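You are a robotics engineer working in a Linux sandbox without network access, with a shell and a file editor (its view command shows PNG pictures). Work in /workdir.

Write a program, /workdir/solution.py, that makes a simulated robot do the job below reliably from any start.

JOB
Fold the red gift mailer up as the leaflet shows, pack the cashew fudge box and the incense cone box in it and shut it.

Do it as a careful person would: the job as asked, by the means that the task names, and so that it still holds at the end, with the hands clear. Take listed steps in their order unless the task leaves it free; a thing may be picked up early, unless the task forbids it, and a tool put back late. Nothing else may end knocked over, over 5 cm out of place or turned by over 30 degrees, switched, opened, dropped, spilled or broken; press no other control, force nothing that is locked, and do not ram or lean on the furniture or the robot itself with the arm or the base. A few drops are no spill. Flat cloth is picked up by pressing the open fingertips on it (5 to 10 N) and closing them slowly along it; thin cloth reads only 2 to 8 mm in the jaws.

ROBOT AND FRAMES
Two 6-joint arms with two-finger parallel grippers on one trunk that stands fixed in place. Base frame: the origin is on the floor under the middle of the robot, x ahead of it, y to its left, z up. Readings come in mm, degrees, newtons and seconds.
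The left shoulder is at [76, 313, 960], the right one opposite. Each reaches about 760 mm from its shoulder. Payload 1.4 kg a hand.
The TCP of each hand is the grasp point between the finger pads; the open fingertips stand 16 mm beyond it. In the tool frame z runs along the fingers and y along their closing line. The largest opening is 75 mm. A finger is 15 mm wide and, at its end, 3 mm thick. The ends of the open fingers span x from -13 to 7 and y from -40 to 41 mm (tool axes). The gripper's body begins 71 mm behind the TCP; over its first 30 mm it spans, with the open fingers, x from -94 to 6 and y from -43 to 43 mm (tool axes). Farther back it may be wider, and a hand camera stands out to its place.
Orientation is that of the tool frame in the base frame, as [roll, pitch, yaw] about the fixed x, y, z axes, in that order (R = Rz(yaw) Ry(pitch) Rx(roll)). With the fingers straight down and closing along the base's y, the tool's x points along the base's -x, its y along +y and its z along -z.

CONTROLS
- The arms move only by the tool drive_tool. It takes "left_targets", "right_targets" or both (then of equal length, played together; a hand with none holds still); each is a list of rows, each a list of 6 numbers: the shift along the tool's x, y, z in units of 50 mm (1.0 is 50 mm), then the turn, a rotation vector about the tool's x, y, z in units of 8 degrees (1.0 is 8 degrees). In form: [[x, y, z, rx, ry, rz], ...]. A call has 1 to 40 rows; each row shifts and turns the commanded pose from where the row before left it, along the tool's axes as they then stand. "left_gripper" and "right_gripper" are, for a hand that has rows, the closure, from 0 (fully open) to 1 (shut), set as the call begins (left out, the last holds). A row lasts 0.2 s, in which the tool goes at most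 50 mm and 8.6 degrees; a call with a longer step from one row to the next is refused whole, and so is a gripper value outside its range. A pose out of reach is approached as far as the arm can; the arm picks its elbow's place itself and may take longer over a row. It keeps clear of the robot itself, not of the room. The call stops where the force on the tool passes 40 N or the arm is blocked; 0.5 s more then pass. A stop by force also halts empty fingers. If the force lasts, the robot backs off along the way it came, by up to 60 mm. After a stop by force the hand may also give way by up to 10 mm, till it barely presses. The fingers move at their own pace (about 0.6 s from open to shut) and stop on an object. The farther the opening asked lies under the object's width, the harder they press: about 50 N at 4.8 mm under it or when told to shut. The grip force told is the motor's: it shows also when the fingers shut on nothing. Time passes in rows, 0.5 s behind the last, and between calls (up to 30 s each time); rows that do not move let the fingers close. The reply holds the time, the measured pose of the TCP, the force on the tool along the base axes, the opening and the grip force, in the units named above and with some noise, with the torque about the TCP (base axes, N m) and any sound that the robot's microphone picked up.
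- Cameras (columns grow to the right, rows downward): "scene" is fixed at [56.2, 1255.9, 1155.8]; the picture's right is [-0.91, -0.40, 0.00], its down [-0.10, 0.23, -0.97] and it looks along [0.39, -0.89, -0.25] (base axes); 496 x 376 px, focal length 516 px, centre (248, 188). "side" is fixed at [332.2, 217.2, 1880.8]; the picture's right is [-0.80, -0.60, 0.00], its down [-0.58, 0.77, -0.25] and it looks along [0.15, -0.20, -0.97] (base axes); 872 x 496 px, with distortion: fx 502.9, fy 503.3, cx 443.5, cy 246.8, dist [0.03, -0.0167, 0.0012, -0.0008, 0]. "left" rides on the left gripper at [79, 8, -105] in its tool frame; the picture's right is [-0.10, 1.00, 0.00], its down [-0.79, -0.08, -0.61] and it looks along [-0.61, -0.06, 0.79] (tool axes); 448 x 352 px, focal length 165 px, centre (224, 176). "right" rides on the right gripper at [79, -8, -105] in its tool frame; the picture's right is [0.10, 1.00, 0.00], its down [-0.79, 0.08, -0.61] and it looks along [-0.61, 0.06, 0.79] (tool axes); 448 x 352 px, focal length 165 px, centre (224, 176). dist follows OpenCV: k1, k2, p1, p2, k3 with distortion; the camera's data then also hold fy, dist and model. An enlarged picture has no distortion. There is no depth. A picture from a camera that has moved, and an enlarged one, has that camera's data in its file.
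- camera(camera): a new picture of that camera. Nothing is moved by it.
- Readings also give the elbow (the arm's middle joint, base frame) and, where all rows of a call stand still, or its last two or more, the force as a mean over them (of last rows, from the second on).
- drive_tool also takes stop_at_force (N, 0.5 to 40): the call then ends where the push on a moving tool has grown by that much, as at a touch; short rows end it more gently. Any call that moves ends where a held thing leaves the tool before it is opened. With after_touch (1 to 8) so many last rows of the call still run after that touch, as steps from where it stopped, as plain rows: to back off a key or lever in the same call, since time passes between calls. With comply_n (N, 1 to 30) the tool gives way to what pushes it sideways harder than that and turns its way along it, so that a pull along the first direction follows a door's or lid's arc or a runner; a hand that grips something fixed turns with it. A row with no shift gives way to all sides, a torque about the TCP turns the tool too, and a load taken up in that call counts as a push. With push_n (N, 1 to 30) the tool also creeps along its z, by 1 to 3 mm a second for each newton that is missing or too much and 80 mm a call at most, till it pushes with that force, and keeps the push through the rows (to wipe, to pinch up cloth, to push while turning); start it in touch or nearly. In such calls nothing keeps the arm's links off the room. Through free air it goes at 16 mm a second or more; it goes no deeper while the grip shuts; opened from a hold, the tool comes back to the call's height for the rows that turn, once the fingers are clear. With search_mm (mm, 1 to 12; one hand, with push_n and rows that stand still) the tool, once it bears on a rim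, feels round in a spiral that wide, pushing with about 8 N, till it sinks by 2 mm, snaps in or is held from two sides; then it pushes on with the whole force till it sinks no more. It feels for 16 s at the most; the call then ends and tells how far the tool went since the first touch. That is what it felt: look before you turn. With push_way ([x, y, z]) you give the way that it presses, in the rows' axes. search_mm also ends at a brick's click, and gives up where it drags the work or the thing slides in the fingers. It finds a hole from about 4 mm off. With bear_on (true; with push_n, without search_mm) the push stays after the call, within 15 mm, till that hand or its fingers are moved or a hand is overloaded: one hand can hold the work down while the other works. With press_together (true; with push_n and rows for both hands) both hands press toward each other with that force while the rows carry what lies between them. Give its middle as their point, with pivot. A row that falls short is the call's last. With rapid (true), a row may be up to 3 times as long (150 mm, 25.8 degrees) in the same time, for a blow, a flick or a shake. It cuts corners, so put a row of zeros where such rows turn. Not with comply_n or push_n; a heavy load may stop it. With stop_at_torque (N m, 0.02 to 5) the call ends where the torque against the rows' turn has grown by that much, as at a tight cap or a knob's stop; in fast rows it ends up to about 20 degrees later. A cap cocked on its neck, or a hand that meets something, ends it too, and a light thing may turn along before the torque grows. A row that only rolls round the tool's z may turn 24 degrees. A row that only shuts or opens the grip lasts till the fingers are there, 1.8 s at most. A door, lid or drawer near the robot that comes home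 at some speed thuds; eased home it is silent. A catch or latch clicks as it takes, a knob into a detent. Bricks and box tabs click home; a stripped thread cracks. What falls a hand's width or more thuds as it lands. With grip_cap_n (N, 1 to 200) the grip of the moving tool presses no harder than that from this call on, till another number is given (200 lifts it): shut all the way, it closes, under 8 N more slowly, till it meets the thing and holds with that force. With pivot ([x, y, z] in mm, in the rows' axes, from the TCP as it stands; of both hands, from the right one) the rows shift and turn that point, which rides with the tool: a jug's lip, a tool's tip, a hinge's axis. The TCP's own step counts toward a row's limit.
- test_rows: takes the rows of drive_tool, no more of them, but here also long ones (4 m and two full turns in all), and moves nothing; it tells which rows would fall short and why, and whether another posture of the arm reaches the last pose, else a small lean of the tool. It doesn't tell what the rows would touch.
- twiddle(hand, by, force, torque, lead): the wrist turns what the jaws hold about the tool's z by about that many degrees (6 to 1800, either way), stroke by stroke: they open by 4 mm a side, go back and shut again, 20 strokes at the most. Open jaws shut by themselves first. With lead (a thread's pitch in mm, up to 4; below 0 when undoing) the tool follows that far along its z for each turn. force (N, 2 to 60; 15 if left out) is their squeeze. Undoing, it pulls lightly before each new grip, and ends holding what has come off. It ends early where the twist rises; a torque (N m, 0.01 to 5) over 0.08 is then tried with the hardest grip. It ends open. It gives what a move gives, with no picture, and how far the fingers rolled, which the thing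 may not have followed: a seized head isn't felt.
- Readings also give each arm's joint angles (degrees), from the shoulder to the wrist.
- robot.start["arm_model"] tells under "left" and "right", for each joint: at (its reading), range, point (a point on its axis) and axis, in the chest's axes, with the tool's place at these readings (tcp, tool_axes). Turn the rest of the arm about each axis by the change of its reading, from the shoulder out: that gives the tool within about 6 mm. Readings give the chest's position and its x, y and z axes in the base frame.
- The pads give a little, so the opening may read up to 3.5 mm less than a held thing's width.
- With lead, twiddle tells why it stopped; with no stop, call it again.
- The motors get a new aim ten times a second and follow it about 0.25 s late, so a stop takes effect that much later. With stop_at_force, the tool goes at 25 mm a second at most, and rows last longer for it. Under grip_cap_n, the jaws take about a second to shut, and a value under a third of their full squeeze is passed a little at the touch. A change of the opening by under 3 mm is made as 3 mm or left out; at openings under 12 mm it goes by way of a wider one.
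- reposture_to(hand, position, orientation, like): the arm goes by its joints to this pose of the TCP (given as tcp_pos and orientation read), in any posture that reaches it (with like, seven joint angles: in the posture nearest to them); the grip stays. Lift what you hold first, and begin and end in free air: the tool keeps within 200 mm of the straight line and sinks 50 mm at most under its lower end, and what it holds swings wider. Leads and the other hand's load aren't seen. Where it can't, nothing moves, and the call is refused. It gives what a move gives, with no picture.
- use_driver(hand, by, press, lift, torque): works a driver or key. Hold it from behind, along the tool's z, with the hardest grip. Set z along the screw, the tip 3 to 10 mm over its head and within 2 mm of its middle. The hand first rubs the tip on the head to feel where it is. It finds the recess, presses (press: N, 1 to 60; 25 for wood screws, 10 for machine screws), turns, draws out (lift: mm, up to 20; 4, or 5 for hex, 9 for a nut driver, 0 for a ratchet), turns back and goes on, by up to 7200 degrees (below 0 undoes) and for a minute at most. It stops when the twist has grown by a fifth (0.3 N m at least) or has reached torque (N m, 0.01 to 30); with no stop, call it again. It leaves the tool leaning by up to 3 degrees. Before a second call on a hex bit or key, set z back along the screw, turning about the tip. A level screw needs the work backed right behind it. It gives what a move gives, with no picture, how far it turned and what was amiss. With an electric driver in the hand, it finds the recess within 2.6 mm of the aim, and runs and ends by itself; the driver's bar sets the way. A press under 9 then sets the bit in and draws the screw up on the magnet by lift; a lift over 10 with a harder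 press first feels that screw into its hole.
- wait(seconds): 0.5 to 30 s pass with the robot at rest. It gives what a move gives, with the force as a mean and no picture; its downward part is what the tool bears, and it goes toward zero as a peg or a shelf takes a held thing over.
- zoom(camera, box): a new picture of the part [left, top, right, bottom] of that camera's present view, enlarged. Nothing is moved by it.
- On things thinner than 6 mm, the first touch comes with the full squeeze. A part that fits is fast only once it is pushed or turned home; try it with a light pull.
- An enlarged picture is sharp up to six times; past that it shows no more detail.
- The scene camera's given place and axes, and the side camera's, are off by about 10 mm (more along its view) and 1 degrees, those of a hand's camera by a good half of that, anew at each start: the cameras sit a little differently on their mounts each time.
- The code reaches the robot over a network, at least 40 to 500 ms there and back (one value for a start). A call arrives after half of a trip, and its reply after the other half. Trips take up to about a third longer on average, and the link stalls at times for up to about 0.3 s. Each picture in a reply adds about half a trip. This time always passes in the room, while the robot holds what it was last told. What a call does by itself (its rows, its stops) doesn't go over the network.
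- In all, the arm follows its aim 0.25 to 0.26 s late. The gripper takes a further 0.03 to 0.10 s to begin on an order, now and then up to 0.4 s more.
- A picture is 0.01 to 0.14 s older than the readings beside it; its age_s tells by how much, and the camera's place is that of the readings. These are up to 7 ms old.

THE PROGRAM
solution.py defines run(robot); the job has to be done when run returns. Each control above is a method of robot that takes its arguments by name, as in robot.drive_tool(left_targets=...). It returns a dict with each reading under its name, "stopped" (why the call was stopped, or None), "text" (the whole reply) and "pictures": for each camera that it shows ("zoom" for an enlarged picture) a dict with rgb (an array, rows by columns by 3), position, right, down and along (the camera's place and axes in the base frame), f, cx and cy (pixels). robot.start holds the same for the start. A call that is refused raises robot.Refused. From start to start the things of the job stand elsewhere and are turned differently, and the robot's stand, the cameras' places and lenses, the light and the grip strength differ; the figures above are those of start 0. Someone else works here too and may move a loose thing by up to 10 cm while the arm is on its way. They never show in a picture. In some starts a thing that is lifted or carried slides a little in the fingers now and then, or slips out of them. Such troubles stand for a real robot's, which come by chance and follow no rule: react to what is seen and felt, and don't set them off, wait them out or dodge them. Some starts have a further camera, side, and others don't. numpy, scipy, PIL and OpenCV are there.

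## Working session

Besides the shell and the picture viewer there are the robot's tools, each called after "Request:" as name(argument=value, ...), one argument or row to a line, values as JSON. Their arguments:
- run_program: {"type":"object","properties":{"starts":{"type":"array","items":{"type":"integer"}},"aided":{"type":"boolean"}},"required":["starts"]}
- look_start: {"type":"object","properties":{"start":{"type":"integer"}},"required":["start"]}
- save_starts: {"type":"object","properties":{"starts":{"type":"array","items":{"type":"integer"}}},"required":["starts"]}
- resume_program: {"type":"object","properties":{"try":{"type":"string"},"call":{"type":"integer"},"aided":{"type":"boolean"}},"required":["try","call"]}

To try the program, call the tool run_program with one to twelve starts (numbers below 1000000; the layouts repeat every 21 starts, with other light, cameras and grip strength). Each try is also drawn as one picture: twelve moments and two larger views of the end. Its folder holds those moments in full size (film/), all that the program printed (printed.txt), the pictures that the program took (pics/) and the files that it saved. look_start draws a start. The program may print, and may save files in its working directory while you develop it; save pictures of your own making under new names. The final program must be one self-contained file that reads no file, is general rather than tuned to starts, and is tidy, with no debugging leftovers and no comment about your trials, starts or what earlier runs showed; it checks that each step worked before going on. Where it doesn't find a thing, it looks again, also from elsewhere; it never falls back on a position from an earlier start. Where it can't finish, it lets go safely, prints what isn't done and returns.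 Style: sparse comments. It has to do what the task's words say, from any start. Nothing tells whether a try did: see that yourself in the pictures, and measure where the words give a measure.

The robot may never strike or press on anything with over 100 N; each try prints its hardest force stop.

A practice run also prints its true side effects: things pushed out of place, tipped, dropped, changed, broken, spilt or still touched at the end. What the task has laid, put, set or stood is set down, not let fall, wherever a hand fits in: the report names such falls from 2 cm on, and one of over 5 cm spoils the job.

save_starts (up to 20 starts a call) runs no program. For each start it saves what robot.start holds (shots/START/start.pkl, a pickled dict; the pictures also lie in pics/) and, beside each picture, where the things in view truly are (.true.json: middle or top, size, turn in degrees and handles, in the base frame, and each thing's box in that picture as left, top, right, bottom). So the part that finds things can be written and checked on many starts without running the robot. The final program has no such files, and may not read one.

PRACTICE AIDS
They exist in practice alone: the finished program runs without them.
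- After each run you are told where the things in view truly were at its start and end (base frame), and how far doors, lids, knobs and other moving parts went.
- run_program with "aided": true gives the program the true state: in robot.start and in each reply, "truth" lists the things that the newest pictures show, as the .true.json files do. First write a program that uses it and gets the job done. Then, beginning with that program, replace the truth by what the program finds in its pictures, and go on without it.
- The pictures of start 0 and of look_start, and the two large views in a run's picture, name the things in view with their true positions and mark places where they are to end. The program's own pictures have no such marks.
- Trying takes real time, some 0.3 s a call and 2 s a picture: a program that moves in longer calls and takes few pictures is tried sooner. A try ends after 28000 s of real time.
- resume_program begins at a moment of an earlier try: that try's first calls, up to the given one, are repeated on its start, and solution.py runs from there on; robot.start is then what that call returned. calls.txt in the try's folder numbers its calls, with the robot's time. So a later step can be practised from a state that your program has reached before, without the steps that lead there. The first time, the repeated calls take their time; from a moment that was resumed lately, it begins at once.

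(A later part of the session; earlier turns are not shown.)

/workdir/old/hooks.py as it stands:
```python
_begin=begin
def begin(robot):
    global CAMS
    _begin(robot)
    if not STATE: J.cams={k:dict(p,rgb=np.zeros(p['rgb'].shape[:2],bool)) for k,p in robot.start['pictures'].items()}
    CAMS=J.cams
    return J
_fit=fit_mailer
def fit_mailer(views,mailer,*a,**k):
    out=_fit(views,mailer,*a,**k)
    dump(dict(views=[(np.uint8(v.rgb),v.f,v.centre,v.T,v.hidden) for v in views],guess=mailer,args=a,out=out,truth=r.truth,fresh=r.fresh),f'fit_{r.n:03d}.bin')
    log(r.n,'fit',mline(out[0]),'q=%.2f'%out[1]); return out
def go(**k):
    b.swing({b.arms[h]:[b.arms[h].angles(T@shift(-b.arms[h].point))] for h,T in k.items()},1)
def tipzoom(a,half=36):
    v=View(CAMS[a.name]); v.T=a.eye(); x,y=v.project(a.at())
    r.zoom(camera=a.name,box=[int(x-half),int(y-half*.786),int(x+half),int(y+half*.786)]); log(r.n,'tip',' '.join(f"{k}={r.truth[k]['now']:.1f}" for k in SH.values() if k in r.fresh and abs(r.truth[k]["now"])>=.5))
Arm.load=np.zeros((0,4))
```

```bash
cd /workdir && cat src/d_sight.py src/e_gauge.py
```

```text
# ------------------------------------------------------------------- sight

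class Mailer:
    def __init__(self, place, folds=None):
        self.place = place
        self.folds = dict.fromkeys(CREASES, 0.0) | (folds or {})

    def bent(self, **folds):
        return Mailer(self.place, self.folds | folds)

    def poses(self):
        return panel_poses(self.folds, self.place)

    def dots(self, names=PANELS):
        poses = self.poses()
        return np.concatenate([carry(poses[name], PANEL_DOTS[name]) for name in names])


def rim_points():
    """Points along the panels' edges: panel number, place, direction and whether the brown flutes show there."""
    rows = []
    for i, (name, (_, hinge, axis, outline)) in enumerate(PANELS.items()):
        for a, b in zip(outline, np.roll(outline, -1, 0)):
            n = max(1, int(norm(b - a) / 5))
            for p in a + np.outer(np.arange(n) + 0.5, b - a) / n:
                cut = name[:3] in ("ear", "win", "tuc") and norm(np.cross(p - hinge, axis)) > 1.5 or p[1] < -124
                if abs(p[0]) < 234 or not 18 < abs(p[1]) < 46:
                    rows.append((i, p, unit(b - a), cut))
    return [np.array(column) for column in zip(*rows)]


def panel_map():
    numbers = np.full((641, 641), 255, np.uint8)
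    for i, panel in enumerate(PANELS.values()):
        cv2.fillPoly(numbers, [np.int32(8 * (panel[3][:, :2] + 320))], i, shift=3)
    return numbers


RIM_PANEL, RIM, RIM_WAY, RIM_CUT = rim_points()
PANEL_MAP = panel_map()


def on_panels(poses, panel, points, w=1):
    T = np.array([poses[name] for name in PANELS])[panel]
    return (T[:, :3, :3] @ points[..., None])[..., 0] + w * T[:, :3, 3]


def redness(rgb):
    r, g, b = np.moveaxis(rgb, -1, 0)
    return (r - 1.6 * g + 0.6 * np.minimum(b, g)) / (r + g + b + 30)


def sample(image, xy, outside=0):
    xy = np.float32(np.clip(xy, -9, 9999))
    return cv2.remap(image, xy.reshape(-1, xy.shape[-2], 2), None, cv2.INTER_LINEAR,
                     borderValue=outside).reshape(xy.shape[:-1] + image.shape[2:])


class View:
    def __init__(self, picture):
        self.rgb = np.float32(picture["rgb"])
        self.f = picture["f"]
        self.centre = vec(picture["cx"], picture["cy"]) - 0.5
        self.T = pose(facing(picture["along"], picture["right"]), picture["position"])
        self.hidden = np.zeros(self.rgb.shape[:2], np.uint8)
        self.doubt = 4.0

    def project(self, P, T=None):
        d = carry(inv(self.T if T is None else T), P)
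        return d[..., :2] / np.maximum(d[..., 2:], 1e-3) * self.f + self.centre

    def rays(self, xy):
        xy = (vec(xy) - self.centre) / self.f
        return np.concatenate([xy, np.ones_like(xy[..., :1])], -1) @ self.T[:3, :3].T

    def paint(self, image, corners, convex=False):
        """Fill a polygon or a convex body, cut off just ahead of the camera."""
        d = carry(inv(self.T), corners)
        ahead = d[:, 2] > 8
        if not ahead.all():
            pairs = np.argwhere(np.outer(ahead, ~ahead)) if convex else [(i - 1, i) for i in range(len(d))]
            kept = []
            for i, j in pairs:
                if ahead[i]:
                    kept.append(d[i])
                if ahead[i] != ahead[j]:
                    kept.append(d[i] + (d[j] - d[i]) * (8 - d[i, 2]) / (d[j, 2] - d[i, 2]))
            d = vec(kept)
        if len(d):
            xy = np.int32(8 * (d[:, :2] / d[:, 2:] * self.f + self.centre))
            cv2.fillPoly(image, [cv2.convexHull(xy) if convex else xy], 255, shift=3)

    def hide(self, parts, margin):
        self.hidden[:] = 0
        for part in parts:
            self.paint(self.hidden, part, convex=True)
        self.hidden = cv2.dilate(self.hidden, np.ones((2 * margin + 1,) * 2, np.uint8))

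    def sees(self, xy):
        return sample(self.hidden, xy, 255) == 0

    def depth(self, poses, xy):
        """How far ahead the mailer lies at each pixel."""
        T = inv(np.array([poses[name] for name in PANELS]))
        eye, ray = T[:, :3] @ self.T[:, 3], np.tensordot(self.rays(xy), T[:, :3, :3], (-1, -1))
        depth = -eye[:, 2] / (ray[..., 2] + 1e-12)
        u, v = (np.clip(eye[:, i] + depth * ray[..., i] + 320.5, 0, 640).astype(int) for i in (0, 1))
        return np.where((PANEL_MAP[v, u] == np.arange(len(T))) & (depth > 0), depth, np.inf).min(-1)

    def rim(self, poses):
        """Visible edges: panel number, point, pixel, outward direction and whether no card lies behind."""
        faces = [RIM + (0, 0, z) for z in (CARD / 2, -CARD / 2)]
        P = [on_panels(poses, RIM_PANEL, p) for p in faces]
        x = [self.project(p) for p in P]
        along = unit(self.project(P[0] + on_panels(poses, RIM_PANEL, RIM_WAY, 0)) - x[0])
        n = along[:, ::-1] * (1, -1)
        out = self.project(P[0] + on_panels(poses, RIM_PANEL, np.cross(RIM_WAY, EZ), 0)) - x[0]
        n *= np.sign((out * n).sum(1))[:, None]
        thick = ((x[0] - x[1]) * n).sum(1)
        upper, outer = ((thick > 0) != RIM_CUT)[:, None], np.where(thick[:, None] > 0, *x)
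        k = np.flatnonzero(self.sees(outer))
        behind = (self.depth(poses, outer[k, None] + vec(1.5, 4, 6)[:, None] * n[k, None])
                  - carry(inv(self.T), P[0][k])[:, 2:]).min(1)
        k, behind = k[behind > 12], behind[behind > 12]
        solid = np.isfinite(self.depth(poses, outer[k] - (np.abs(thick[k, None]) + 2.5) * n[k]))
        k = k[solid]
        return RIM_PANEL[k], np.where(upper, *faces)[k], np.where(upper, *x)[k], n[k], np.isinf(behind[solid])

    def match_edges(self, poses, reach):
        """Pair the mailer's edges with the nearest steps in the red; gives also how well each one fits."""
        panel, local, x, n, free = self.rim(poses)
        if not len(panel):
            return panel, local, x, n, np.zeros(0)
        s = np.arange(-reach - 3, reach + 3.01, 0.5)
        line = x[:, None] + s[:, None] * n[:, None]
        rgb, seen = sample(self.rgb, line), self.sees(line)
        red, level = redness(rgb), rgb @ np.float32((1, -1.6, 0.6))
        step = np.abs(level[:, :-2] - level[:, 2:])
        inside, outside = level[:, 2:-10], level[:, 10:-2]
        plain = ~free[:, None] & (np.abs(inside - outside) > 0.1 * (inside + outside) + 3)
        score = step[:, 5:-5] * ((red[:, 2:-10] > 0.17) & ((red[:, 10:-2] < 0.12) | plain) & seen[:, :-12] & seen[:, 12:])
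        k = (np.sqrt(score) * (1 - 0.5 * (s[6:-6] / reach) ** 2)).argmax(1)
        rows = np.arange(len(k))
        weight = step[rows[:, None], k[:, None] + np.arange(2, 9)] ** 2 + 1e-9
        off = s[k + 6] + 0.5 * weight @ np.arange(-3, 4) / weight.sum(1)
        ok = score[rows, k] > 3
        fit = (ok / (1 + (off / (0.7 * reach)) ** 4))[seen[:, 2 * reach:-2 * reach].all(1)]
        return panel[ok], local[ok], (x + off[:, None] * n)[ok], n[ok], fit


def robust_step(miss, x, spread, scale):
    """One Gauss-Newton step with outliers weighed down and x held to zero within spread."""
    e = miss(x)
    J = np.stack([(miss(x + d) - e) / 0.01 for d in 0.01 * np.eye(len(x))], -1)
    step = np.zeros(len(x))
    for wide in (8, 4, 2, 1, 1, 1):
        w = 1 / ((wide * scale) ** 2 + (e + J @ step) ** 2)
        H = J.T @ (J * w[:, None]) + np.diag(spread ** -2.0)
        step = -np.linalg.solve(H, J.T @ (w * e) + x / spread ** 2)
    return x + step, H, e + J @ step


def locate_camera(view, mailer, reaches=(24, 18, 12, 8, 5, 3, 3)):
    """Correct a view's pose by the mailer; tells how well that pins it, or None."""
    poses, guess, x = mailer.poses(), view.T, np.zeros(6)
    for reach in reaches:
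        panel, local, found, n, sought = view.match_edges(poses, reach)
        if len(panel) < 40:
            break
        P = on_panels(poses, panel, local)
        x, H, e = robust_step(lambda d: ((view.project(P, guess @ nudge(d)) - found) * n).sum(1),
                              x, vec(20, 20, 20, 5, 5, 5), reach / 8)
        view.T = guess @ nudge(x)
    else:
        if (np.abs(e) < 1).sum() > max(60, 0.6 * len(sought)):
            return H
    view.T = guess


def table_grid(z, cell):
    x, y = np.meshgrid(np.arange(0, 1000, cell), np.arange(-700, 900, cell))
    return np.stack([x, y, z + 0 * x], -1)


APEX = vec([(6.5, -38.2, 16), (6.5, 38.2, 16)])


def find_fingertips(views, mount):
    """Pixels of the open fingers' ends, which stay dark whatever passes behind them."""
    bright = np.quantile([view.rgb @ (1, 0, -0.8) for view in views], 0.6, axis=0).astype(np.float32)
    view, tips = views[0], []
    for apex in APEX:
        x = view.project(apex, mount)
        ahead = unit(x - view.project(apex + (0, apex[1] / 12, -20), mount))
        a, b = np.meshgrid(np.arange(-28, 28, 0.25), np.arange(-34, 20, 0.25))
        xy = x + a[..., None] * ahead[::-1] * (1, -1) + b[..., None] * ahead
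        patch = sample(bright, xy)
        dark = np.uint8(patch < (np.quantile(patch, 0.04) + np.quantile(patch, 0.55)) / 2)
        labels = cv2.connectedComponents(dark)[1]
        finger = labels == 1 + np.bincount(labels[0], minlength=2)[1:].argmax()
        if not finger.any() or finger[-1].any():
            return None
        end = b[finger].max()
        tips.append(xy[finger & (b > end - 2)].mean(0) + 0.75 * ahead)
    return vec(tips)


def agreement(views, mailer, reach=3):
    """Edges found less those missed, and the share found."""
    poses = mailer.poses()
    fit = np.concatenate([view.match_edges(poses, reach)[-1] for view in views])
    return (fit - 0.45).sum(), fit.sum() / max(len(fit), 60)


def snap_to_edges(views, guess, doubts, reaches):
    """The nearby mailer that best fits the edges, with the views shifted within their doubt."""
    names = list(doubts)
    spread = np.r_[30, 30, 15, list(doubts.values()), np.repeat([view.doubt for view in views], 3)] / 3

    def state(x):
        folds = guess.folds | {name: guess.folds[name] + d for name, d in zip(names, x[3:])}
        shifted = [copy.copy(view) for view in views]
        for view, slip in zip(shifted, x[3 + len(names):].reshape(-1, 3)):
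            view.T = shift(slip) @ view.T
        return shifted, Mailer(guess.place @ flat_pose(*x[:3]), folds)

    def miss(x):
        shifted, mailer = state(x)
        poses = mailer.poses()
        return np.concatenate([((view.project(on_panels(poses, panel, local)) - found) * n).sum(1)
                               for view, (panel, local, found, n, _) in zip(shifted, matches)])

    x = np.zeros(len(spread))
    for reach in reaches:
        shifted, mailer = state(x)
        matches = [view.match_edges(mailer.poses(), reach) for view in shifted]
        x = robust_step(miss, x, spread, reach / 5)[0]
    return state(x)


def rough_place(views, mailer, spread, count):
    """The place within spread (x, y, turn) at which most of the mailer looks red."""
    rng, z = np.random.default_rng(0), mailer.place[2, 3]
    dots = rng.permutation(Mailer(np.eye(4), mailer.folds).dots())
    reds = [np.float32(np.where(redness(view.rgb) > 0.15, 1, -2) * (view.hidden == 0)) for view in views]
    x = vec(*mailer.place[:2, 3], yaw_of(mailer.place)) + rng.uniform(-1, 1, (count, 3)) * spread
    for used, step in ((50, 20), (120, 12), (240, 7), (240, 4), (240, 2), (240, 0)):
        P = dots[:used] @ about(2, -x[:, 2]) + (x * (1, 1, 0) + z * EZ)[:, None]
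        best = x[np.argsort(-sum(sample(red, view.project(P)).sum(1) for view, red in zip(views, reds)))[:10 + 4 * step]]
        x = np.r_[best, (best + step * rng.normal(size=(20, *best.shape)) * (1, 1, 0.6)).reshape(-1, 3)]
    return flat_pose(*x[0], z)


def fit_mailer(views, guess, unsure):
    """The mailer's place and folds that best explain the views, and the share of its edges found."""
    doubts = {name: 4 for name in CREASES if abs(guess.folds[name]) > 3} | {"lid": 1} | dict.fromkeys(unsure, 15)
    if "B" in doubts:
        doubts["B"] = 10

    def settle(start):
        shifted, mailer = snap_to_edges(views, start, doubts, (20, 14, 9, 6, 4))
        for name in unsure:
            angles = np.r_[mailer.folds[name], np.linspace(-70 * name.startswith("ear"), 110, 31)]
            scores = [agreement(shifted, mailer.bent(**{name: a}), 5)[0] - min(abs(a - guess.folds[name]) / 4, 6)
                      for a in angles]
            mailer.folds[name] = angles[np.argmax(scores)]
        shifted, mailer = snap_to_edges(views, mailer, doubts, (9, 5, 3))
        return *agreement(shifted, mailer), mailer

    fits = [settle(guess)]
    if fits[0][1] < 0.7:
        fits.append(settle(Mailer(rough_place(views, guess, (130, 130, 45), 2000), guess.folds)))
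    _, share, mailer = max(fits, key=lambda fit: fit[0])
    return mailer, share


# ------------------------------------------------------------- calibration

PARK = vec(0, -25, 110, 72, 90, 0)
USUAL_TABLE = vec(480, 0, 740)  # where the search begins; the height is measured too


def take_view(body, arm, margin=4):
    view = View(body.robot.camera(camera=arm.name)["pictures"][arm.name])
    view.T, view.doubt = arm.eye(), 1.2 + norm(arm.force) / 5
    other = body.other(arm)
    view.hide([carry(arm.tool(), part) for part in hand_parts(arm.width)[:-2]]
              + arm_parts(arm, arm.q, arm.width)[-6:] + arm_parts(other, other.q, other.width), margin)
    return view


class FixedCamera:
    def __init__(self, body, name):
        self.body, self.name = body, name
        self.lens = View(body.robot.start["pictures"][name])
        self.error = np.eye(4)

    def view(self, points):
        """An enlarged view that holds the points."""
        size = vec(self.lens.hidden.shape[::-1])
        xy = np.clip(self.lens.project(points, self.error @ self.lens.T), 0, size)
        half = size / 2 * np.clip(((np.ptp(xy, axis=0) + 40) / size).max(), 0.2, 1)
        middle = np.clip((xy.min(0) + xy.max(0)) / 2, half, size - half)
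        box = np.r_[middle - half, middle + half].astype(int).tolist()
        view = View(self.body.robot.zoom(camera=self.name, box=box)["pictures"]["zoom"])
        view.T = self.error @ view.T
        view.hide([part for arm in self.body.arms.values() for part in arm_parts(arm, arm.q, arm.width)]
                  + [block(*BEAM.T[:2], (830, 895))], 5)
        return view

    def align(self, blank):
        view = self.view(blank.dots())
        given = view.T
        if locate_camera(view, blank, (60, 45, 32, 22, 14, 8, 5, 4)) is None:
            return False
        self.error = view.T @ inv(given) @ self.error
        return True


def viewpoints(arm, mailer, lens, count):
    """Postures, as unlike as may be, from which the hand's camera sees the blank."""
    table = mailer.place[2, 3]
    hull = np.r_[block((-96, 7), (-60, 60), (-82, 16)), block([102], (-20, 20), (-133, -96))]

    def safe(q):
        T = arm.chain(q)[0]
        P = hull @ np.swapaxes(T[..., :3, :3], -1, -2) + T[..., None, :3, 3]
        x, y, z = np.moveaxis(P, -1, 0)
        return ((z > table + 70) & (x < 590) & (arm.side * y > -120) & ((x > 190) | (z > arm.root[2] + 40))).all(-1)

    q = np.random.default_rng(1).uniform((-45, 0, 32, 0, 40, -105), (70, 85, 140, 80, 140, 105), (20000, 6))
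    q = q[safe(q) & (arm.chain(q)[0][:, 2, 3] < table + 190)]
    rim = carry(mailer.place, RIM[::12])
    eyes = arm.chain(q)[0] @ arm.mount
    worth = vec([lens.sees(lens.project(rim, T)).mean() - norm(rim - T[:3, 3]).mean() / 1500 for T in eyes])
    q = q[np.argsort(-worth)[:len(q) // 3]]
    tour = [arm.goal]
    for _ in range(count):
        novelty = norm((q[:, None] - tour) / (30, 30, 40, 25, 25, 70)).min(1)
        tour += [next((stop for stop in q[np.argsort(-novelty)] if safe(np.linspace(tour[-1], stop, 12)[1:]).all()),
                      tour[-1])]
    return tour[1:]


class Gauge:
    """Learns the true geometry of the arms from what their cameras see of the blank."""

    def __init__(self, body):
        self.body = body
        self.places = []
        self.sights = {arm: [] for arm in body.arms.values()}
        self.tips = {}
        self.views = []

    def note(self, arm, view, mailer):
        H = locate_camera(view, mailer)
        if H is not None:
            doubt = 6 * np.linalg.inv(H) + np.diag(vec(.5, .5, .5, .15, .15, .15) ** 2)
            self.sights[arm].append((arm.q, arm.way[0], len(self.places) - 1, inv(mailer.place) @ view.T,
                                     np.linalg.cholesky(np.linalg.inv(doubt)).T))
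        self.views.append((arm, arm.q, view))
        return H is not None

    def misfit(self, arm, error, places):
        out = [(error - ERROR_MEAN) / ERROR_SPREAD]
        if self.sights[arm]:
            q, way, which, seen, weight = (np.array(column) for column in zip(*self.sights[arm]))
            D = inv(places[which] @ seen) @ arm.model(q, way, error) @ arm.mount @ nudge(error[24:])
            out.append((weight @ np.c_[D[:, :3, 3], rotvec(D[:, :3, :3])][..., None]).ravel())
        if arm in self.tips:
            lens, pixels = self.tips[arm]
            out.append((lens.project(APEX, arm.mount @ nudge(error[24:])) - pixels).ravel() / 0.25)
        return np.concatenate(out)

    def solve(self):
        """Fit both arms and the places where the blank has lain; gives its present place."""
        arms, n = list(self.sights), len(ERROR_MEAN)

        def places(x):
            return np.array([flat_pose(*p) for p in x[2 * n:].reshape(-1, 4)])

        def misfit(x):
            return np.concatenate([self.misfit(arm, x[i * n:i * n + n], places(x)) for i, arm in enumerate(arms)])

        x = np.concatenate([arm.error for arm in arms] + [(*T[:2, 3], yaw_of(T), T[2, 3]) for T in self.places])
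        x = least_squares(misfit, x, loss="soft_l1", f_scale=3, x_scale="jac", max_nfev=10, ftol=1e-3).x
        for i, arm in enumerate(arms):
            arm.error = x[i * n:i * n + n]
        self.places = list(places(x))
        return self.places[-1]

    def tour(self, arm, mailer, lens, count):
        for q in viewpoints(arm, mailer, lens, count):
            self.body.swing(arm, q)
            if self.note(arm, take_view(self.body, arm, 12), mailer) and len(self.sights[arm]) in (2, 4):
                mailer.place = self.solve()
        self.body.swing(arm, np.r_[arm.goal[0], PARK[1:]], PARK)
        if len(self.sights[arm]) < 0.6 * count:
            raise Failed(f"the {arm.name} camera hardly sees the blank")
        self.solve()
        tips = find_fingertips([view for owner, _, view in self.views if owner is arm], arm.mount @ nudge(arm.error[24:]))
        if tips is not None:
            self.tips[arm] = lens, tips
        mailer.place = self.solve()

    def calibrate(self, count):
        """Find the flat blank and measure both arms on it; gives the blank and all views taken."""
        body = self.body
        for arm in sorted(self.sights, key=lambda arm: arm.side * arm.at()[1]):
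            arm.error = ERROR_MEAN.copy()
            body.reposture(arm, PARK)
        lenses = {arm: take_view(body, arm, 12) for arm in self.sights}
        fixed = [View(picture) for name, picture in body.robot.start["pictures"].items() if name not in HANDS]
        guesses = [Mailer(rough_place([view], Mailer(shift(USUAL_TABLE)), (220, 450, 180), 30000))
                   for view in (*fixed[::-1], *lenses.values())]
        mailer = max(guesses, key=lambda guess: sum(
            locate_camera(copy.copy(view), guess) is not None for view in lenses.values()))
        self.places.append(mailer.place)
        for arm in self.sights:
            self.note(arm, lenses[arm], mailer)
        mailer.place = self.solve()
        for arm in self.sights:
            self.tour(arm, mailer, lenses[arm], count)
        for arm, q, view in self.views:
            view.T = arm.eye(q)
        return mailer, [view for _, _, view in self.views]
```

```bash
cd /workdir && ls dev runs | tr '\n' ' '; cat dev/mk.py dev/hooks.py dev/sum.py dev/tr.sh dev/ed.py; nproc
```

```text
dev: aid.py aid0.py base0.py dry.py dry_extra.py ed.py geo.py hooks.py kin0.py last.sh lay.py lib.py mk.py model0.py mont.py opt.py poses.pkl sum.py t_fit.py t_table.py tr.sh x0.py x1.py y1.py y2.py  runs: 002_start0 003_start4 005_start0 006_start1002 007_start14 008_start1002 008_start15 008_start36 009_start0 009_start1 010_start1002 011_start1002 012_start1002 013_start1002 014_start1002 015_start1002 016_start1002 017_start1002 018_start1002 019_start1 019_start1002 019_start14 019_start9 020_start1002 020_start11 020_start8 021_start28 022_start28 023_start28 024_start28 025_start28 026_start28 027_start28 028_start28 029_start28 030_start28 031_start28 032_start28 033_start28 034_start28 035_start28 036_start28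 037_start28 038_start28 039_start28 040_start28 041_start28 042_start28 043_start28 044_start28 045_start28 046_start28 047_start28 048_start28 049_start28 050_start28 051_start28 052_start28 053_start28 054_start28 055_start28 056_start28 057_start28 058_start28 059_start28 060_start28 061_start28 062_start28 063_start28 064_start28 065_start28 066_start28 067_start28 068_start28 069_start28 070_start28 071_start28 072_start28 073_start28 074_start28 075_start28 076_start28 077_start28 078_start28 079_start28 080_start1 080_start2 081_start3 081_start4 081_start5 081_start7 # mk.py 'CODE or file' [RUN STEP] : build a dev solution.py (optionally resuming a checkpoint; RUN like 080_start3)
import sys,glob,base64,re,json,os
os.chdir('/workdir')
s=''.join(open(f).read() for f in sorted(glob.glob('src/*.py')))+'\n'+open('dev/aid.py').read()+open('dev/hooks.py').read()
if len(sys.argv)>2:
    f=sorted(glob.glob(f'runs/{sys.argv[2]}/ck_{sys.argv[3]}_*.bin'))[-1]; n=int(f[:-4].split('_')[-1]); d=os.path.dirname(f)
    s+=f"N0={n}\nSTATE='{base64.b64encode(open(f,'rb').read()).decode()}'\n"; print('resume',d[5:],n)
else: s+="N0=0\nSTATE=None\n"
open('solution.py','w').write(s+(open(sys.argv[1]).read() if os.path.exists(sys.argv[1]) else sys.argv[1]+'\n'))
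# dev hooks: TRUTH (use truth in look), STOP (last step index+1), SNAP (extra scene zooms after each drive in these steps)
TRUTH=False; STOP=99; SNAP=(); TRIES=4
def sh(a,tag=''):
    M=J.mailer.place
    log(r.n,tag,a.name[0],J.where(a,a.goal)[:3,3].round(),J.where(a)[:3,3].round(),'F',M[:3,:3].T@a.push(),'w',a.width)
def mline(m): return f"{m.place[:2,3]} {yaw_of(m.place):.1f} "+' '.join(f'{k}={v:.0f}' for k,v in m.folds.items() if abs(v)>=1.5)
def jpg(v): return cv2.imencode('.jpg',np.uint8(v.rgb),[cv2.IMWRITE_JPEG_QUALITY,97,cv2.IMWRITE_JPEG_SAMPLING_FACTOR,cv2.IMWRITE_JPEG_SAMPLING_FACTOR_444])[1]
_fit=fit_mailer; _look=Bench.look; _read=Bench.read; _find=find_box; _drive=Body.drive
def true_state(m):
    if 'red gift mailer' not in r.seen: return None
    return Mailer(shift(*J.off,J.table.z-740)@r.mailer(),m.folds|{k:r.truth[k]['now'] for k in CREASES if k in r.seen})
def fit_mailer(views,mailer,*a,**k):
    t=J.step and true_state(mailer) or None; t0=time.process_time()
    dump(dict(views=[(jpg(v),v.f,v.centre,v.T,v.hidden) for v in views],guess=mailer,args=a,true=t,seen=r.seen,step=J.step,force=[norm(x.force) for x in(L,R)],q=[L.q,R.q],width=[L.width,R.width],tilt=r.truth.get('red gift mailer')),f'fit_{r.n:04d}.bin')
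    m,q=_fit(views,mailer,*a,**k)
    bad=[f'{k}:{m.folds[k]:.0f}/{t.folds[k]:.0f}' for k in CREASES if k in r.seen and abs(t.folds[k]-m.folds[k])>(4 if k in 'FB' else 8)] if t else []
    if t and apart(m.place,t.place)>8: bad.append('off%.0f'%apart(m.place,t.place))
    if t and r.truth['red gift mailer']['tilt']>1: bad.append('tilt%d'%r.truth['red gift mailer']['tilt'])
    log(r.n,' look %.0f,%.0f,%.0f'%(*m.place[:2,3],yaw_of(m.place)),'d%.0f q%.0f'%(apart(mailer.place,m.place),100*q),*[f'{k}={(t or m).folds[k]:.0f}' for k in CREASES if k in a[0] or a[0] and k in 'FB' and 5<J.step<14],*['VIS']*bool(bad),*bad)
    return m,q
def look(s,*a):
    r.seen=set(); return _look(s,*a)
Bench.look=look
def read(s,flap):
    out=_read(s,flap); F=flap.axes.T@s.mailer.place[:3,:3].T@flap.arm.push(); log(r.n,'  read %.0f/%.1f'%out,(F@about(0,out[0]))[1:]); return out
Bench.read=read
def find_box(views,name,*a):
    out=_find(views,name,*a); t=r.truth.get(name); dump(dict(views=[(jpg(v),v.f,v.centre,v.T,v.hidden) for v in views],name=name,true=t,args=a),f'box_{r.n:04d}_{name[0]}.bin')
    log(r.n,' box',name[:6],out and '%.0f,%.0f,%.0f w%d'%(*(out[0][:2,3]-J.off),yaw_of(out[0]),out[1][1]),t and 'true %.0f,%.0f,%.0f,%.0f t%d'%(*t['centre'],t['yaw']%180,t['tilt'])); return out
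def drive(s,plans,*a,**k):
    _drive(s,plans,*a,**k)
    for A in plans:
        if J.mailer is not None and J.step:
            print(r.n,J.step,sys._getframe(2).f_back.f_code.co_name,A.name[0],J.where(A,A.goal)[:3,3].round(),J.where(A)[:3,3].round(),(J.mailer.place[:3,:3].T@A.force).round(1),(J.mailer.place[:3,:3].T@A.push()).round(),A.width,s.reply[A.name+'_gripper_force'],file=_TRACE,flush=True)
            if J.step in SNAP: r.zoom(camera=A.name,box=[74,100,374,336]); print('    ',r.line(),file=_TRACE,flush=True)
Body.drive=drive
import sys,builtins
def print(*a,**k):
    if 'file' not in k: log(r.n,'  FAILED',*a)
    builtins.print(*a,**k)
_bo=Bench.back_off
def back_off(s): log(r.n,'  BACKOFF'); _bo(s)
Bench.back_off=back_off
_TRACE=open('trace.txt','w')
def begin(robot):
    global r,J,b,L,R
    r=Spy(robot,N0); J=undump(base64.b64decode(STATE),r) if STATE else Job(r); b=J.body; L,R=b.left,b.right
    if STATE: b.read(robot.start)
    else: J.step=0; J.off=(0,0)
def run(robot):
    begin(robot); steps=list(J.steps()); globals()['ATTEMPTS']=TRIES
    while J.step<min(STOP,len(steps)):
        title,step,*details=steps[J.step]; log('==',J.step,title,'call',r.n,f'{time.time()-r.t0:.0f}s','clock',b.reply.get('clock'))
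        if not J.carry_out(title,step,*details): log('GAVE UP',J.step); break
        if not J.step:
            if 'red gift mailer' in r.truth: J.off=J.mailer.place[:2,3]-r.mailer()[:2,3]
            log(mline(J.mailer),'z',J.table.z,'off',J.off,'edge',J.table.edge,[c.name for c in J.cameras])
        J.step+=1; dump(J,f'ck_{J.step}_{r.n}.bin')
    if STOP>50: J.back_off()
    log('END',J.step,r.n,f'{time.time()-r.t0:.0f}s')
# sum.py RUNGLOB [from to] : compact logs
import sys,glob,re
a,b=(list(map(int,sys.argv[2:]))+[0,0])[:2]
for d in sorted(glob.glob('/workdir/runs/'+sys.argv[1]+'*')):
    out=[d[14:]+':']; k=-1
    for l in open(d+'/log.txt'):
        w=l.split()
        if w[0]=='==': k=int(w[1]); out.append(('\n' if a<=k<b else '')+f'#{k}'); continue
        if a<=k<b: out.append('| '+' '.join(w).replace('[ ','[').replace('. ',' ')[:150])
        elif 'look' in w[:2] and (len(w)>5 or int(w[4][1:])<62 or k>1 and int(w[3][1:])>30): out.append(' '.join((w[3:5] if int(w[4][1:])<62 or int(w[3][1:])>30 else [])+w[5:]).replace('ear',''))
        elif re.search('FAILED|GAVE|END|!!|BACKOFF',l): out.append('<'+' '.join(w)[:110]+'>')
    print(*out)
#!/bin/bash
# tr.sh RUN from to
awk -v a=$2 -v b=$3 '($1>=a&&$1<=b){p=1;print;next} /^ /{if(p)print;next} {p=0}' /workdir/runs/$1/trace.txt | tr -s ' ' | sed 's/\. / /g; s/\.\]/]/g; s/\[ /[/g; s/ \]/]/g; s/-0\([] ]\)/0\1/g' | cut -c1-170
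import glob
def ed(a,b,n=1):
    fs=[f for f in glob.glob('/workdir/src/*.py') if a in open(f).read()]
    assert len(fs)==1,(len(fs),a); s=open(fs[0]).read(); assert s.count(a)==n,(s.count(a),a); open(fs[0],'w').write(s.replace(a,b))
def redef(name,text):
    """replace a def/class (by its first line's start, with indentation) by text"""
    import re
    for f in glob.glob('/workdir/src/*.py'):
        s=open(f).read(); m=re.search(r'^( *)(def|class) '+name+r'\b',s,re.M)
        if m:
            e=re.search(r'\n+(?= {0,%d}\S)|\n*\Z'%len(m[1]),s[m.end():]); open(f,'w').write(s[:m.start()]+text.strip('\n')+s[m.end()+e.start():]); return
    assert 0,name
2
```

```bash
cd /workdir && cat dev/aid.py dev/lib.py dev/dry.py; python3 dev/sum.py 081_start3 14 20; python3 dev/sum.py 081_start4 14 20
```

```text
import pickle, time
np.set_printoptions(precision=1, suppress=True, linewidth=220)
SH={'front wall':'F','back wall':'B','lid':'lid','tuck flap':'tuck','left lid wing':'wingL','right lid wing':'wingR','left front ear':'earFL','right front ear':'earFR','left back ear':'earBL','right back ear':'earBR','left outer wall':'outerL','right outer wall':'outerR','left wall top':'topL','right wall top':'topR','left inner wall':'innerL','right inner wall':'innerR'}
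class Spy:
    def __init__(s,robot,n=0): s.r=robot; s.start=robot.start; s.Refused=robot.Refused; s.n=n; s.truth={}; s.fresh=set(); s.seen=set(); s.note(robot.start); s.t0=time.time()
    def note(s,r):
        s.fresh=set()
        for t in r.get('truth') or []:
            k=SH.get(t['name'][16:],t['name']); s.truth[k]=t; s.fresh.add(k); s.seen.add(k)
    def __getattr__(s,name):
        def f(**k):
            r=getattr(s.r,name)(**k); s.n+=1; s.note(r)
            if name in('drive_tool','reposture_to','wait'):
                odd=[l for l in r['text'].split('\n') if not l.startswith(('clock','left_','right_','chest','stops so far','left joints','right joints'))]
                if odd: log('  !!',s.n,odd)
            return r
        return f
    def mailer(s):
        t=s.truth['red gift mailer']; return flat_pose(*t['centre'][:2],t['yaw'],740)
    def line(s,keys=None):
        if 'red gift mailer' not in s.truth: return ''
        t=s.truth['red gift mailer']
        return f"M{[int(x) for x in t['centre']]} {t['yaw']:.0f} t{t['tilt']} "+' '.join(f"{k}={s.truth[k]['now']:.0f}"+('' if k in s.fresh else '?') for k in SH.values() if k in s.truth and (k in keys if keys else abs(s.truth[k]['now'])>=1))
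_LOG=open('log.txt','w')
def log(*a): print(*a,file=_LOG,flush=True)
def zoom_at(robot,c,name,P,half):
    d=vec(P)-c['position']; z=d@c['along']
    x=c['cx']+c['f']*(d@c['right'])/z; y=c['cy']+c['f']*(d@c['down'])/z; H,W=c['rgb'].shape[:2]
    b=min(half*c['f']/z,H/2); a=b*W/H
    x=np.clip(x,a,W-a); y=np.clip(y,b,H-b)
    return robot.zoom(camera=name,box=[int(x-a),int(y-b),int(x+a),int(y+b)])
import io, base64, zlib
class _Pk(pickle.Pickler):
    def persistent_id(s,o):
        if isinstance(o,Spy): return '@robot'
        if isinstance(o,type) and o.__module__==Failed.__module__ and globals().get(o.__name__) is o: return o.__name__
class _Un(pickle.Unpickler):
    def persistent_load(s,n): return s.robot if n=='@robot' else globals()[n]
def dump(o,name):
    f=io.BytesIO(); _Pk(f).dump(o); open(name,'wb').write(zlib.compress(f.getvalue(),1))
def undump(data,robot=None):
    u=_Un(io.BytesIO(zlib.decompress(data))); u.robot=robot; return u.load()
def ck(tag):
    dump(J,f'ck_{tag}_{r.n}.bin'); log('== ck',tag,r.n,f'{time.time()-r.t0:.0f}s')
def begin(robot):
    global r,J,b,L,R
    r=Spy(robot,N0)
    J=undump(base64.b64decode(STATE),r) if STATE else Job(r)
    b=J.body; L,R=b.left,b.right
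    if STATE: b.read(robot.start)
    return J
def sh(a,tag=''):
    M=J.mailer.place
    log(r.n,tag,a.name[0],carry(inv(M),carry(a.tool(a.goal),a.point)),carry(inv(M),a.at()),'F',M[:3,:3].T@a.push(),'w',a.width)
def snap(u=0,v=0,h=40,half=170,cam='scene'):
    zoom_at(r,CAMS[cam],cam,carry(J.mailer.place,(u,v,h)),half); log(r.n,'snap',' '.join(f"{k}={r.truth[k]['now']:.0f}" for k in SH.values() if k in r.fresh and abs(r.truth[k]["now"])>=.5))
def mline(m):
    return f"{m.place[:3,3]} {yaw_of(m.place):.1f} "+' '.join(f'{k}={v:.0f}' for k,v in m.folds.items() if abs(v)>=1.5)
def show(*a,**k): pass
def dbg(*a): pass
import glob,os
for _f in sorted(glob.glob('/workdir/src/*.py'))+['/workdir/dev/geo.py']: exec(compile(open(_f).read(),_f,'exec'))
exec(open('/workdir/dev/aid.py').read().replace("open('log.txt','w')","None"))
L,R=arms()
def load(p):
    return undump(open(sorted(glob.glob('/workdir/runs/'+p))[-1],'rb').read())
def unview(t):
    v=View.__new__(View); j,v.f,v.centre,v.T,v.hidden=t; v.rgb=np.float32(cv2.imdecode(j,1)); return v
def overlay(v,ms,size=330,crop=True,gain=1):
    im=np.uint8(np.clip(v.rgb[...,::-1]*gain,0,255)); xy=v.project(ms[0].dots()); H,W=im.shape[:2]
    xy=np.clip(xy,0,(W,H)); c=(xy.min(0)+xy.max(0))/2; h=max(np.ptp(xy,axis=0).max()/2+12,40); k=size/2/h
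    A=np.array([[k,0,size/2-k*c[0]],[0,k,size/2-k*c[1]]]); im=cv2.warpAffine(im,A,(size,size),flags=cv2.INTER_CUBIC)
    hid=cv2.warpAffine(v.hidden,A,(size,size)); cv2.drawContours(im,cv2.findContours(hid,cv2.RETR_LIST,1)[0],-1,(255,128,0),1)
    for m,col in zip(ms[1:],((0,255,0),(0,255,255))):
        for n,T in m.poses().items():
            if n:
                P=carry(T,PANELS[n][3])
                if (carry(inv(v.T),P)[:,2]>5).all(): cv2.polylines(im,[np.int32(8*(v.project(P)*k+A[:,2]))],True,col,1,cv2.LINE_AA,3)
    return im
# dry.py layouts... [-v] : ideal robot, no physics; per step joint room and gaps. SHOW=step draws that step
import os,sys,pickle,traceback,glob,json,time
exec(compile(''.join(open(f).read() for f in sorted(glob.glob('/workdir/src/*.py'))),'solution','exec')); exec(open('/workdir/dev/geo.py').read())
V='-v' in sys.argv; IMS=[]; SHOW=eval(os.environ.get('SHOW','-1')); exec(os.environ.get('SET',''))
class Fake:
    class Refused(Exception): pass
    def __getattr__(s,n): return lambda **k:dict(s.start,text='clock',stopped=None)
MOV={1:[],2:['F','earF'],3:['B','earB','lid','wing','tuck'],4:['B','earB','lid','wing','tuck'],5:['F','earF'],6:['earBR'],7:['earFR'],8:['earBL'],9:['earFL'],12:['outerL','topL','innerL'],10:['outerR','topR','innerR'],11:['outerR','topR','innerR','earFR','earBR'],13:['outerL','topL','innerL','earFL','earBL'],16:['wingL'],17:['wingR'],18:['tuck'],19:['tuck','lid','wing']}
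def drive(s,plans,rest=0,**o):
    n=max(len(p) for p in plans.values()); w=[f.name for f in traceback.extract_stack()[::-1] if f.filename=='solution' and f.name not in('move','swing','track','pursue','follow','go')][0]; S['t']+=.2*(n+rest)+.8; S['n']+=1
    def note(k,v): S[k]=min(S.get(k,(999,)),v+(w,))
    for i in range(n):
        for a,p in plans.items():
            if p: a.q,a.force=p[min(i,len(p)-1)]; a.goal=a.sent=a.q; m=np.minimum(a.q-LOWEST,HIGHEST-a.q); note('room',(round(m.min()),a.name[0]+str(m.argmin()+1)))
        if i%3==0 or i==n-1:
            P=[arm_parts(x,x.q,x.opening) for x in s.arms.values()]; Q=P[a.side<0]; note('arms',armgap(*P)); note('beam',armgap(Q[:-1],[block((-75,156),(-400,400),(830,895))])[:2])
            note('table',min((round(p[:,2].min()-740),k) for k,p in zip(PN,Q) if k not in('f0','f1')))
            for k,(g,part) in gaps([p+1000*(x in('f0','f1')) for x,p in zip(PN,Q)],J.mailer.folds,J.mailer.place,12).items():
                if k!='table' and w!='tow' and not k.startswith(tuple(MOV.get(K,[]))): note('card',(g,a.name[0]+part,k))
    for a in plans:
        a.width=W if o.get('grip_cap_n')==12 or len(a.load) else max(a.opening,2.5); note('lag',(-round(abs(a.command(a.q,a.force)-a.q).max()),a.name[0]))
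    s.heard+='click'
    if K==SHOW: IMS.append(draw([arm_parts(x,x.q,x.opening) for x in s.arms.values()],J.mailer.folds,J.mailer.place,eye=eval(os.environ.get('EYE','(1,.1,.35)')),size=320))
Body.drive=drive
def look(s,*k): S['looks']+=1
Bench.look=look
def seek(s,arm,name):
    global W
    W=GOODS[name][1]; return flat_pose(*T[name]['centre'][:2],T[name]['yaw'],743),vec(GOODS[name])
find_box=lambda v,name,z:seek(0,0,name); take_view=lambda *a:0; _p=Job.packed; Job.packed=lambda s,n:_p(s,n) or 1
exec(open('/workdir/dev/dry_extra.py').read())
for lay in [int(a) for a in sys.argv[1:] if a.isdigit()]:
    Fake.start=pickle.load(open(f'/workdir/shots/{lay}/start.pkl','rb')); J=Job(Fake()); T={}
    for f in glob.glob(f'/workdir/shots/{lay}/pics/*.true.json'): T|={t['name']:t for t in json.load(open(f))['things']}
    t=T['red gift mailer']; J.mailer=Mailer(flat_pose(*t['centre'][:2],t['yaw'],740)); J.table=Table([View(Fake.start['pictures']['side'])],J.mailer); J.table.edge={1:332,0:295,5:298}.get(lay%21,245)
    J.table.taken[:,:110]=0; J.table.mark_tray(*[vec(T[n]['centre']) for n in GOODS]); tot=0
    for a in J.body.arms.values(): a.q=a.goal=a.sent=PARK; a.adrift=False
    for K,(title,step,*d) in list(enumerate(J.steps()))[1:int(os.environ.get('STOP',99))]:
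        S=dict(t=0,n=0,looks=0)
        try: step(0); J.mailer.folds.update(d[0] if d else {})
        except Failed as e: print(lay,K,'FAILED',e,[f'{f.name}:{f.lineno}' for f in traceback.extract_tb(sys.exc_info()[2])][1:]); break
        bad={k:v for k,v in S.items() if isinstance(v,tuple) and v[0]<dict(room=4,arms=20,beam=15,table=10,card=6,lag=-14)[k]}; tot+=S['t']
        if V or bad: print(lay,K,title,J.mailer.place[:2,3].round(),*(['%ds %dc %dl'%(S['t'],S['n'],S['looks'])] if V else []),*[f'{k}={v}'.replace("'",'').replace(' ','') for k,v in bad.items()])
    print(lay,'total %ds'%tot)
if IMS: sheet(IMS[::len(IMS)//15+1],5)
081_start3: #0 #1 #2 F=17 #3 B=23 #4 B=95 BL=-37 BR=-37 #5 F=92 FL=-30 FR=-30 #6 F=89 B=81 BR=86 #7 F=89 B=81 FR=84 #8 F=90 B=84 BL=82 #9 F=90 B=84 FL=89 #10 F=90 B=84 outerR=41 #11 <!! 318 ['stopped in row 2 (right hand): the held thing left the tool; the commanded pose is now the measured o> <!! 334 ['heard: click, click']> F=90 B=88 outerR=90 topR=80 innerR=99 VIS FR:81/90 #12 VIS FR:80/90 BR:80/90 innerR:109/99 VIS FR:81/90 BR:80/90 innerR:109/99 F=91 B=88 outerL=39 VIS FR:81/90 BR:80/90 innerR:109/99 #13 <!! 385 ['heard: click, click']> F=91 B=91 outerL=90 topL=80 innerL=99 VIS FL:81/90 BL:78/90 FR:81/90 BR:81/90 innerR:111/99 
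#14 | 399 look 381,139,-120 d8 q76 VIS B:94/89 earFL:77/90 earFR:79/90 innerR:110/99 tilt2 | 405 box cashew 412,-307,73 w18 true 421,-309,753,73 t0 | 407 box cashew 423,-310,74 w52 true 421,-309,753,73 t0 | 417 FAILED pack the cashew fudge box: the box is not in the jaws | 417 BACKOFF | 427 look 383,137,-120 d2 q85 VIS earFL:77/90 earBL:77/90 earFR:76/90 | 430 box cashew None true 421,-309,753,73 t0 | 432 box cashew 428,-311,74 w52 true 421,-309,753,73 t0 | 433 box cashew 413,-306,73 w18 true 421,-309,753,73 t0 | 435 box cashew 422,-310,74 w52 true 421,-309,753,73 t0 | 446 FAILED pack the cashew fudge box: the box is not in the jaws | GAVE UP 14 | 446 BACKOFF | END 14 452 1411s
081_start4: #0 #1 #2 F=17 #3 <114 FAILED crease the back wall: a move is beyond the left arm's reach> <114 BACKOFF> B=20 #4 B=95 BL=-38 BR=-38 #5 F=92 FL=-29 FR=-29 #6 F=90 B=83 BR=83 #7 F=90 B=83 FR=83 #8 F=89 B=86 BL=84 #9 F=89 B=86 FL=88 #10 F=90 B=85 outerR=42 #11 <!! 331 ['heard: click, click']> F=90 B=88 outerR=90 topR=80 innerR=99 VIS FR:78/90 BR:78/90 #12 VIS FR:79/90 BR:79/90 innerR:109/99 VIS FR:78/90 BR:80/90 innerR:110/99 F=91 B=88 outerL=40 VIS FR:80/90 BR:80/90 innerR:108/99 #13 <!! 378 ['heard: click, click']> F=91 B=91 outerL=90 topL=81 innerL=98 VIS BL:80/90 FR:80/90 BR:81/90 innerR:111/99 
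#14 | 392 look 382,140,-120 d9 q78 VIS earFL:80/90 earFR:80/90 innerR:112/99 tilt2 | 397 box cashew 392,-205,3 w52 true 380,-206,753,1 t0 | 399 box cashew 395,-205,1 w52 true 380,-206,753,1 t0 | 413 look 382,139,-120 d1 q79 VIS earFL:81/90 earFR:79/90 earBR:80/90 innerR:111/99 | 423 box cashew None true 386,108,752,61 t0 | 425 box cashew None true 386,108,752,61 t0 | 428 box cashew None true 386,108,752,61 t0 | 428 box cashew None true 386,108,752,61 t0 | 428 box cashew None true 386,108,752,61 t0 | 430 box cashew None true 386,108,752,61 t0 | 433 box cashew None true 386,108,752,61 t0 | 433 box cashew None true 386,108,752,61 t0 | 433 box cashew None true 386,108,752,61 t0 | 435 box cashew None true 386,108,752,61 t0 | 438 box cashew None true 386,108,752,61 t0 | 438 box cashew None true 386,108,752,61 t0 | 438 box cashew None true 386,108,752,61 t0 | 438 FAILED pack the cashew fudge box: the box is not to be seen | 438 BACKOFF | 444 look 383,138,-120 d2 q89 VIS earFL:81/90 earBL:77/90 | 447 box cashew None true 386,108,752,61 t0 | 449 box cashew None true 386,108,752,61 t0 | 452 box cashew None true 386,108,752,61 t0 | 452 box cashew None true 386,108,752,61 t0 | 452 box cashew None true 386,108,752,61 t0 | 454 box cashew None true 386,108,752,61 t0 | 457 box cashew None true 386,108,752,61 t0 | 457 box cashew None true 386,108,752,61 t0 | 457 box cashew None true 386,108,752,61 t0 | 459 box cashew None true 386,108,752,61 t0 | 462 box cashew None true 386,108,752,61 t0 | 462 box cashew None true 386,108,752,61 t0 | 462 box cashew None true 386,108,752,61 t0 | 462 FAILED pack the cashew fudge box: the box is not to be seen | GAVE UP 14 | 462 BACKOFF | END 14 464 1402s
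```

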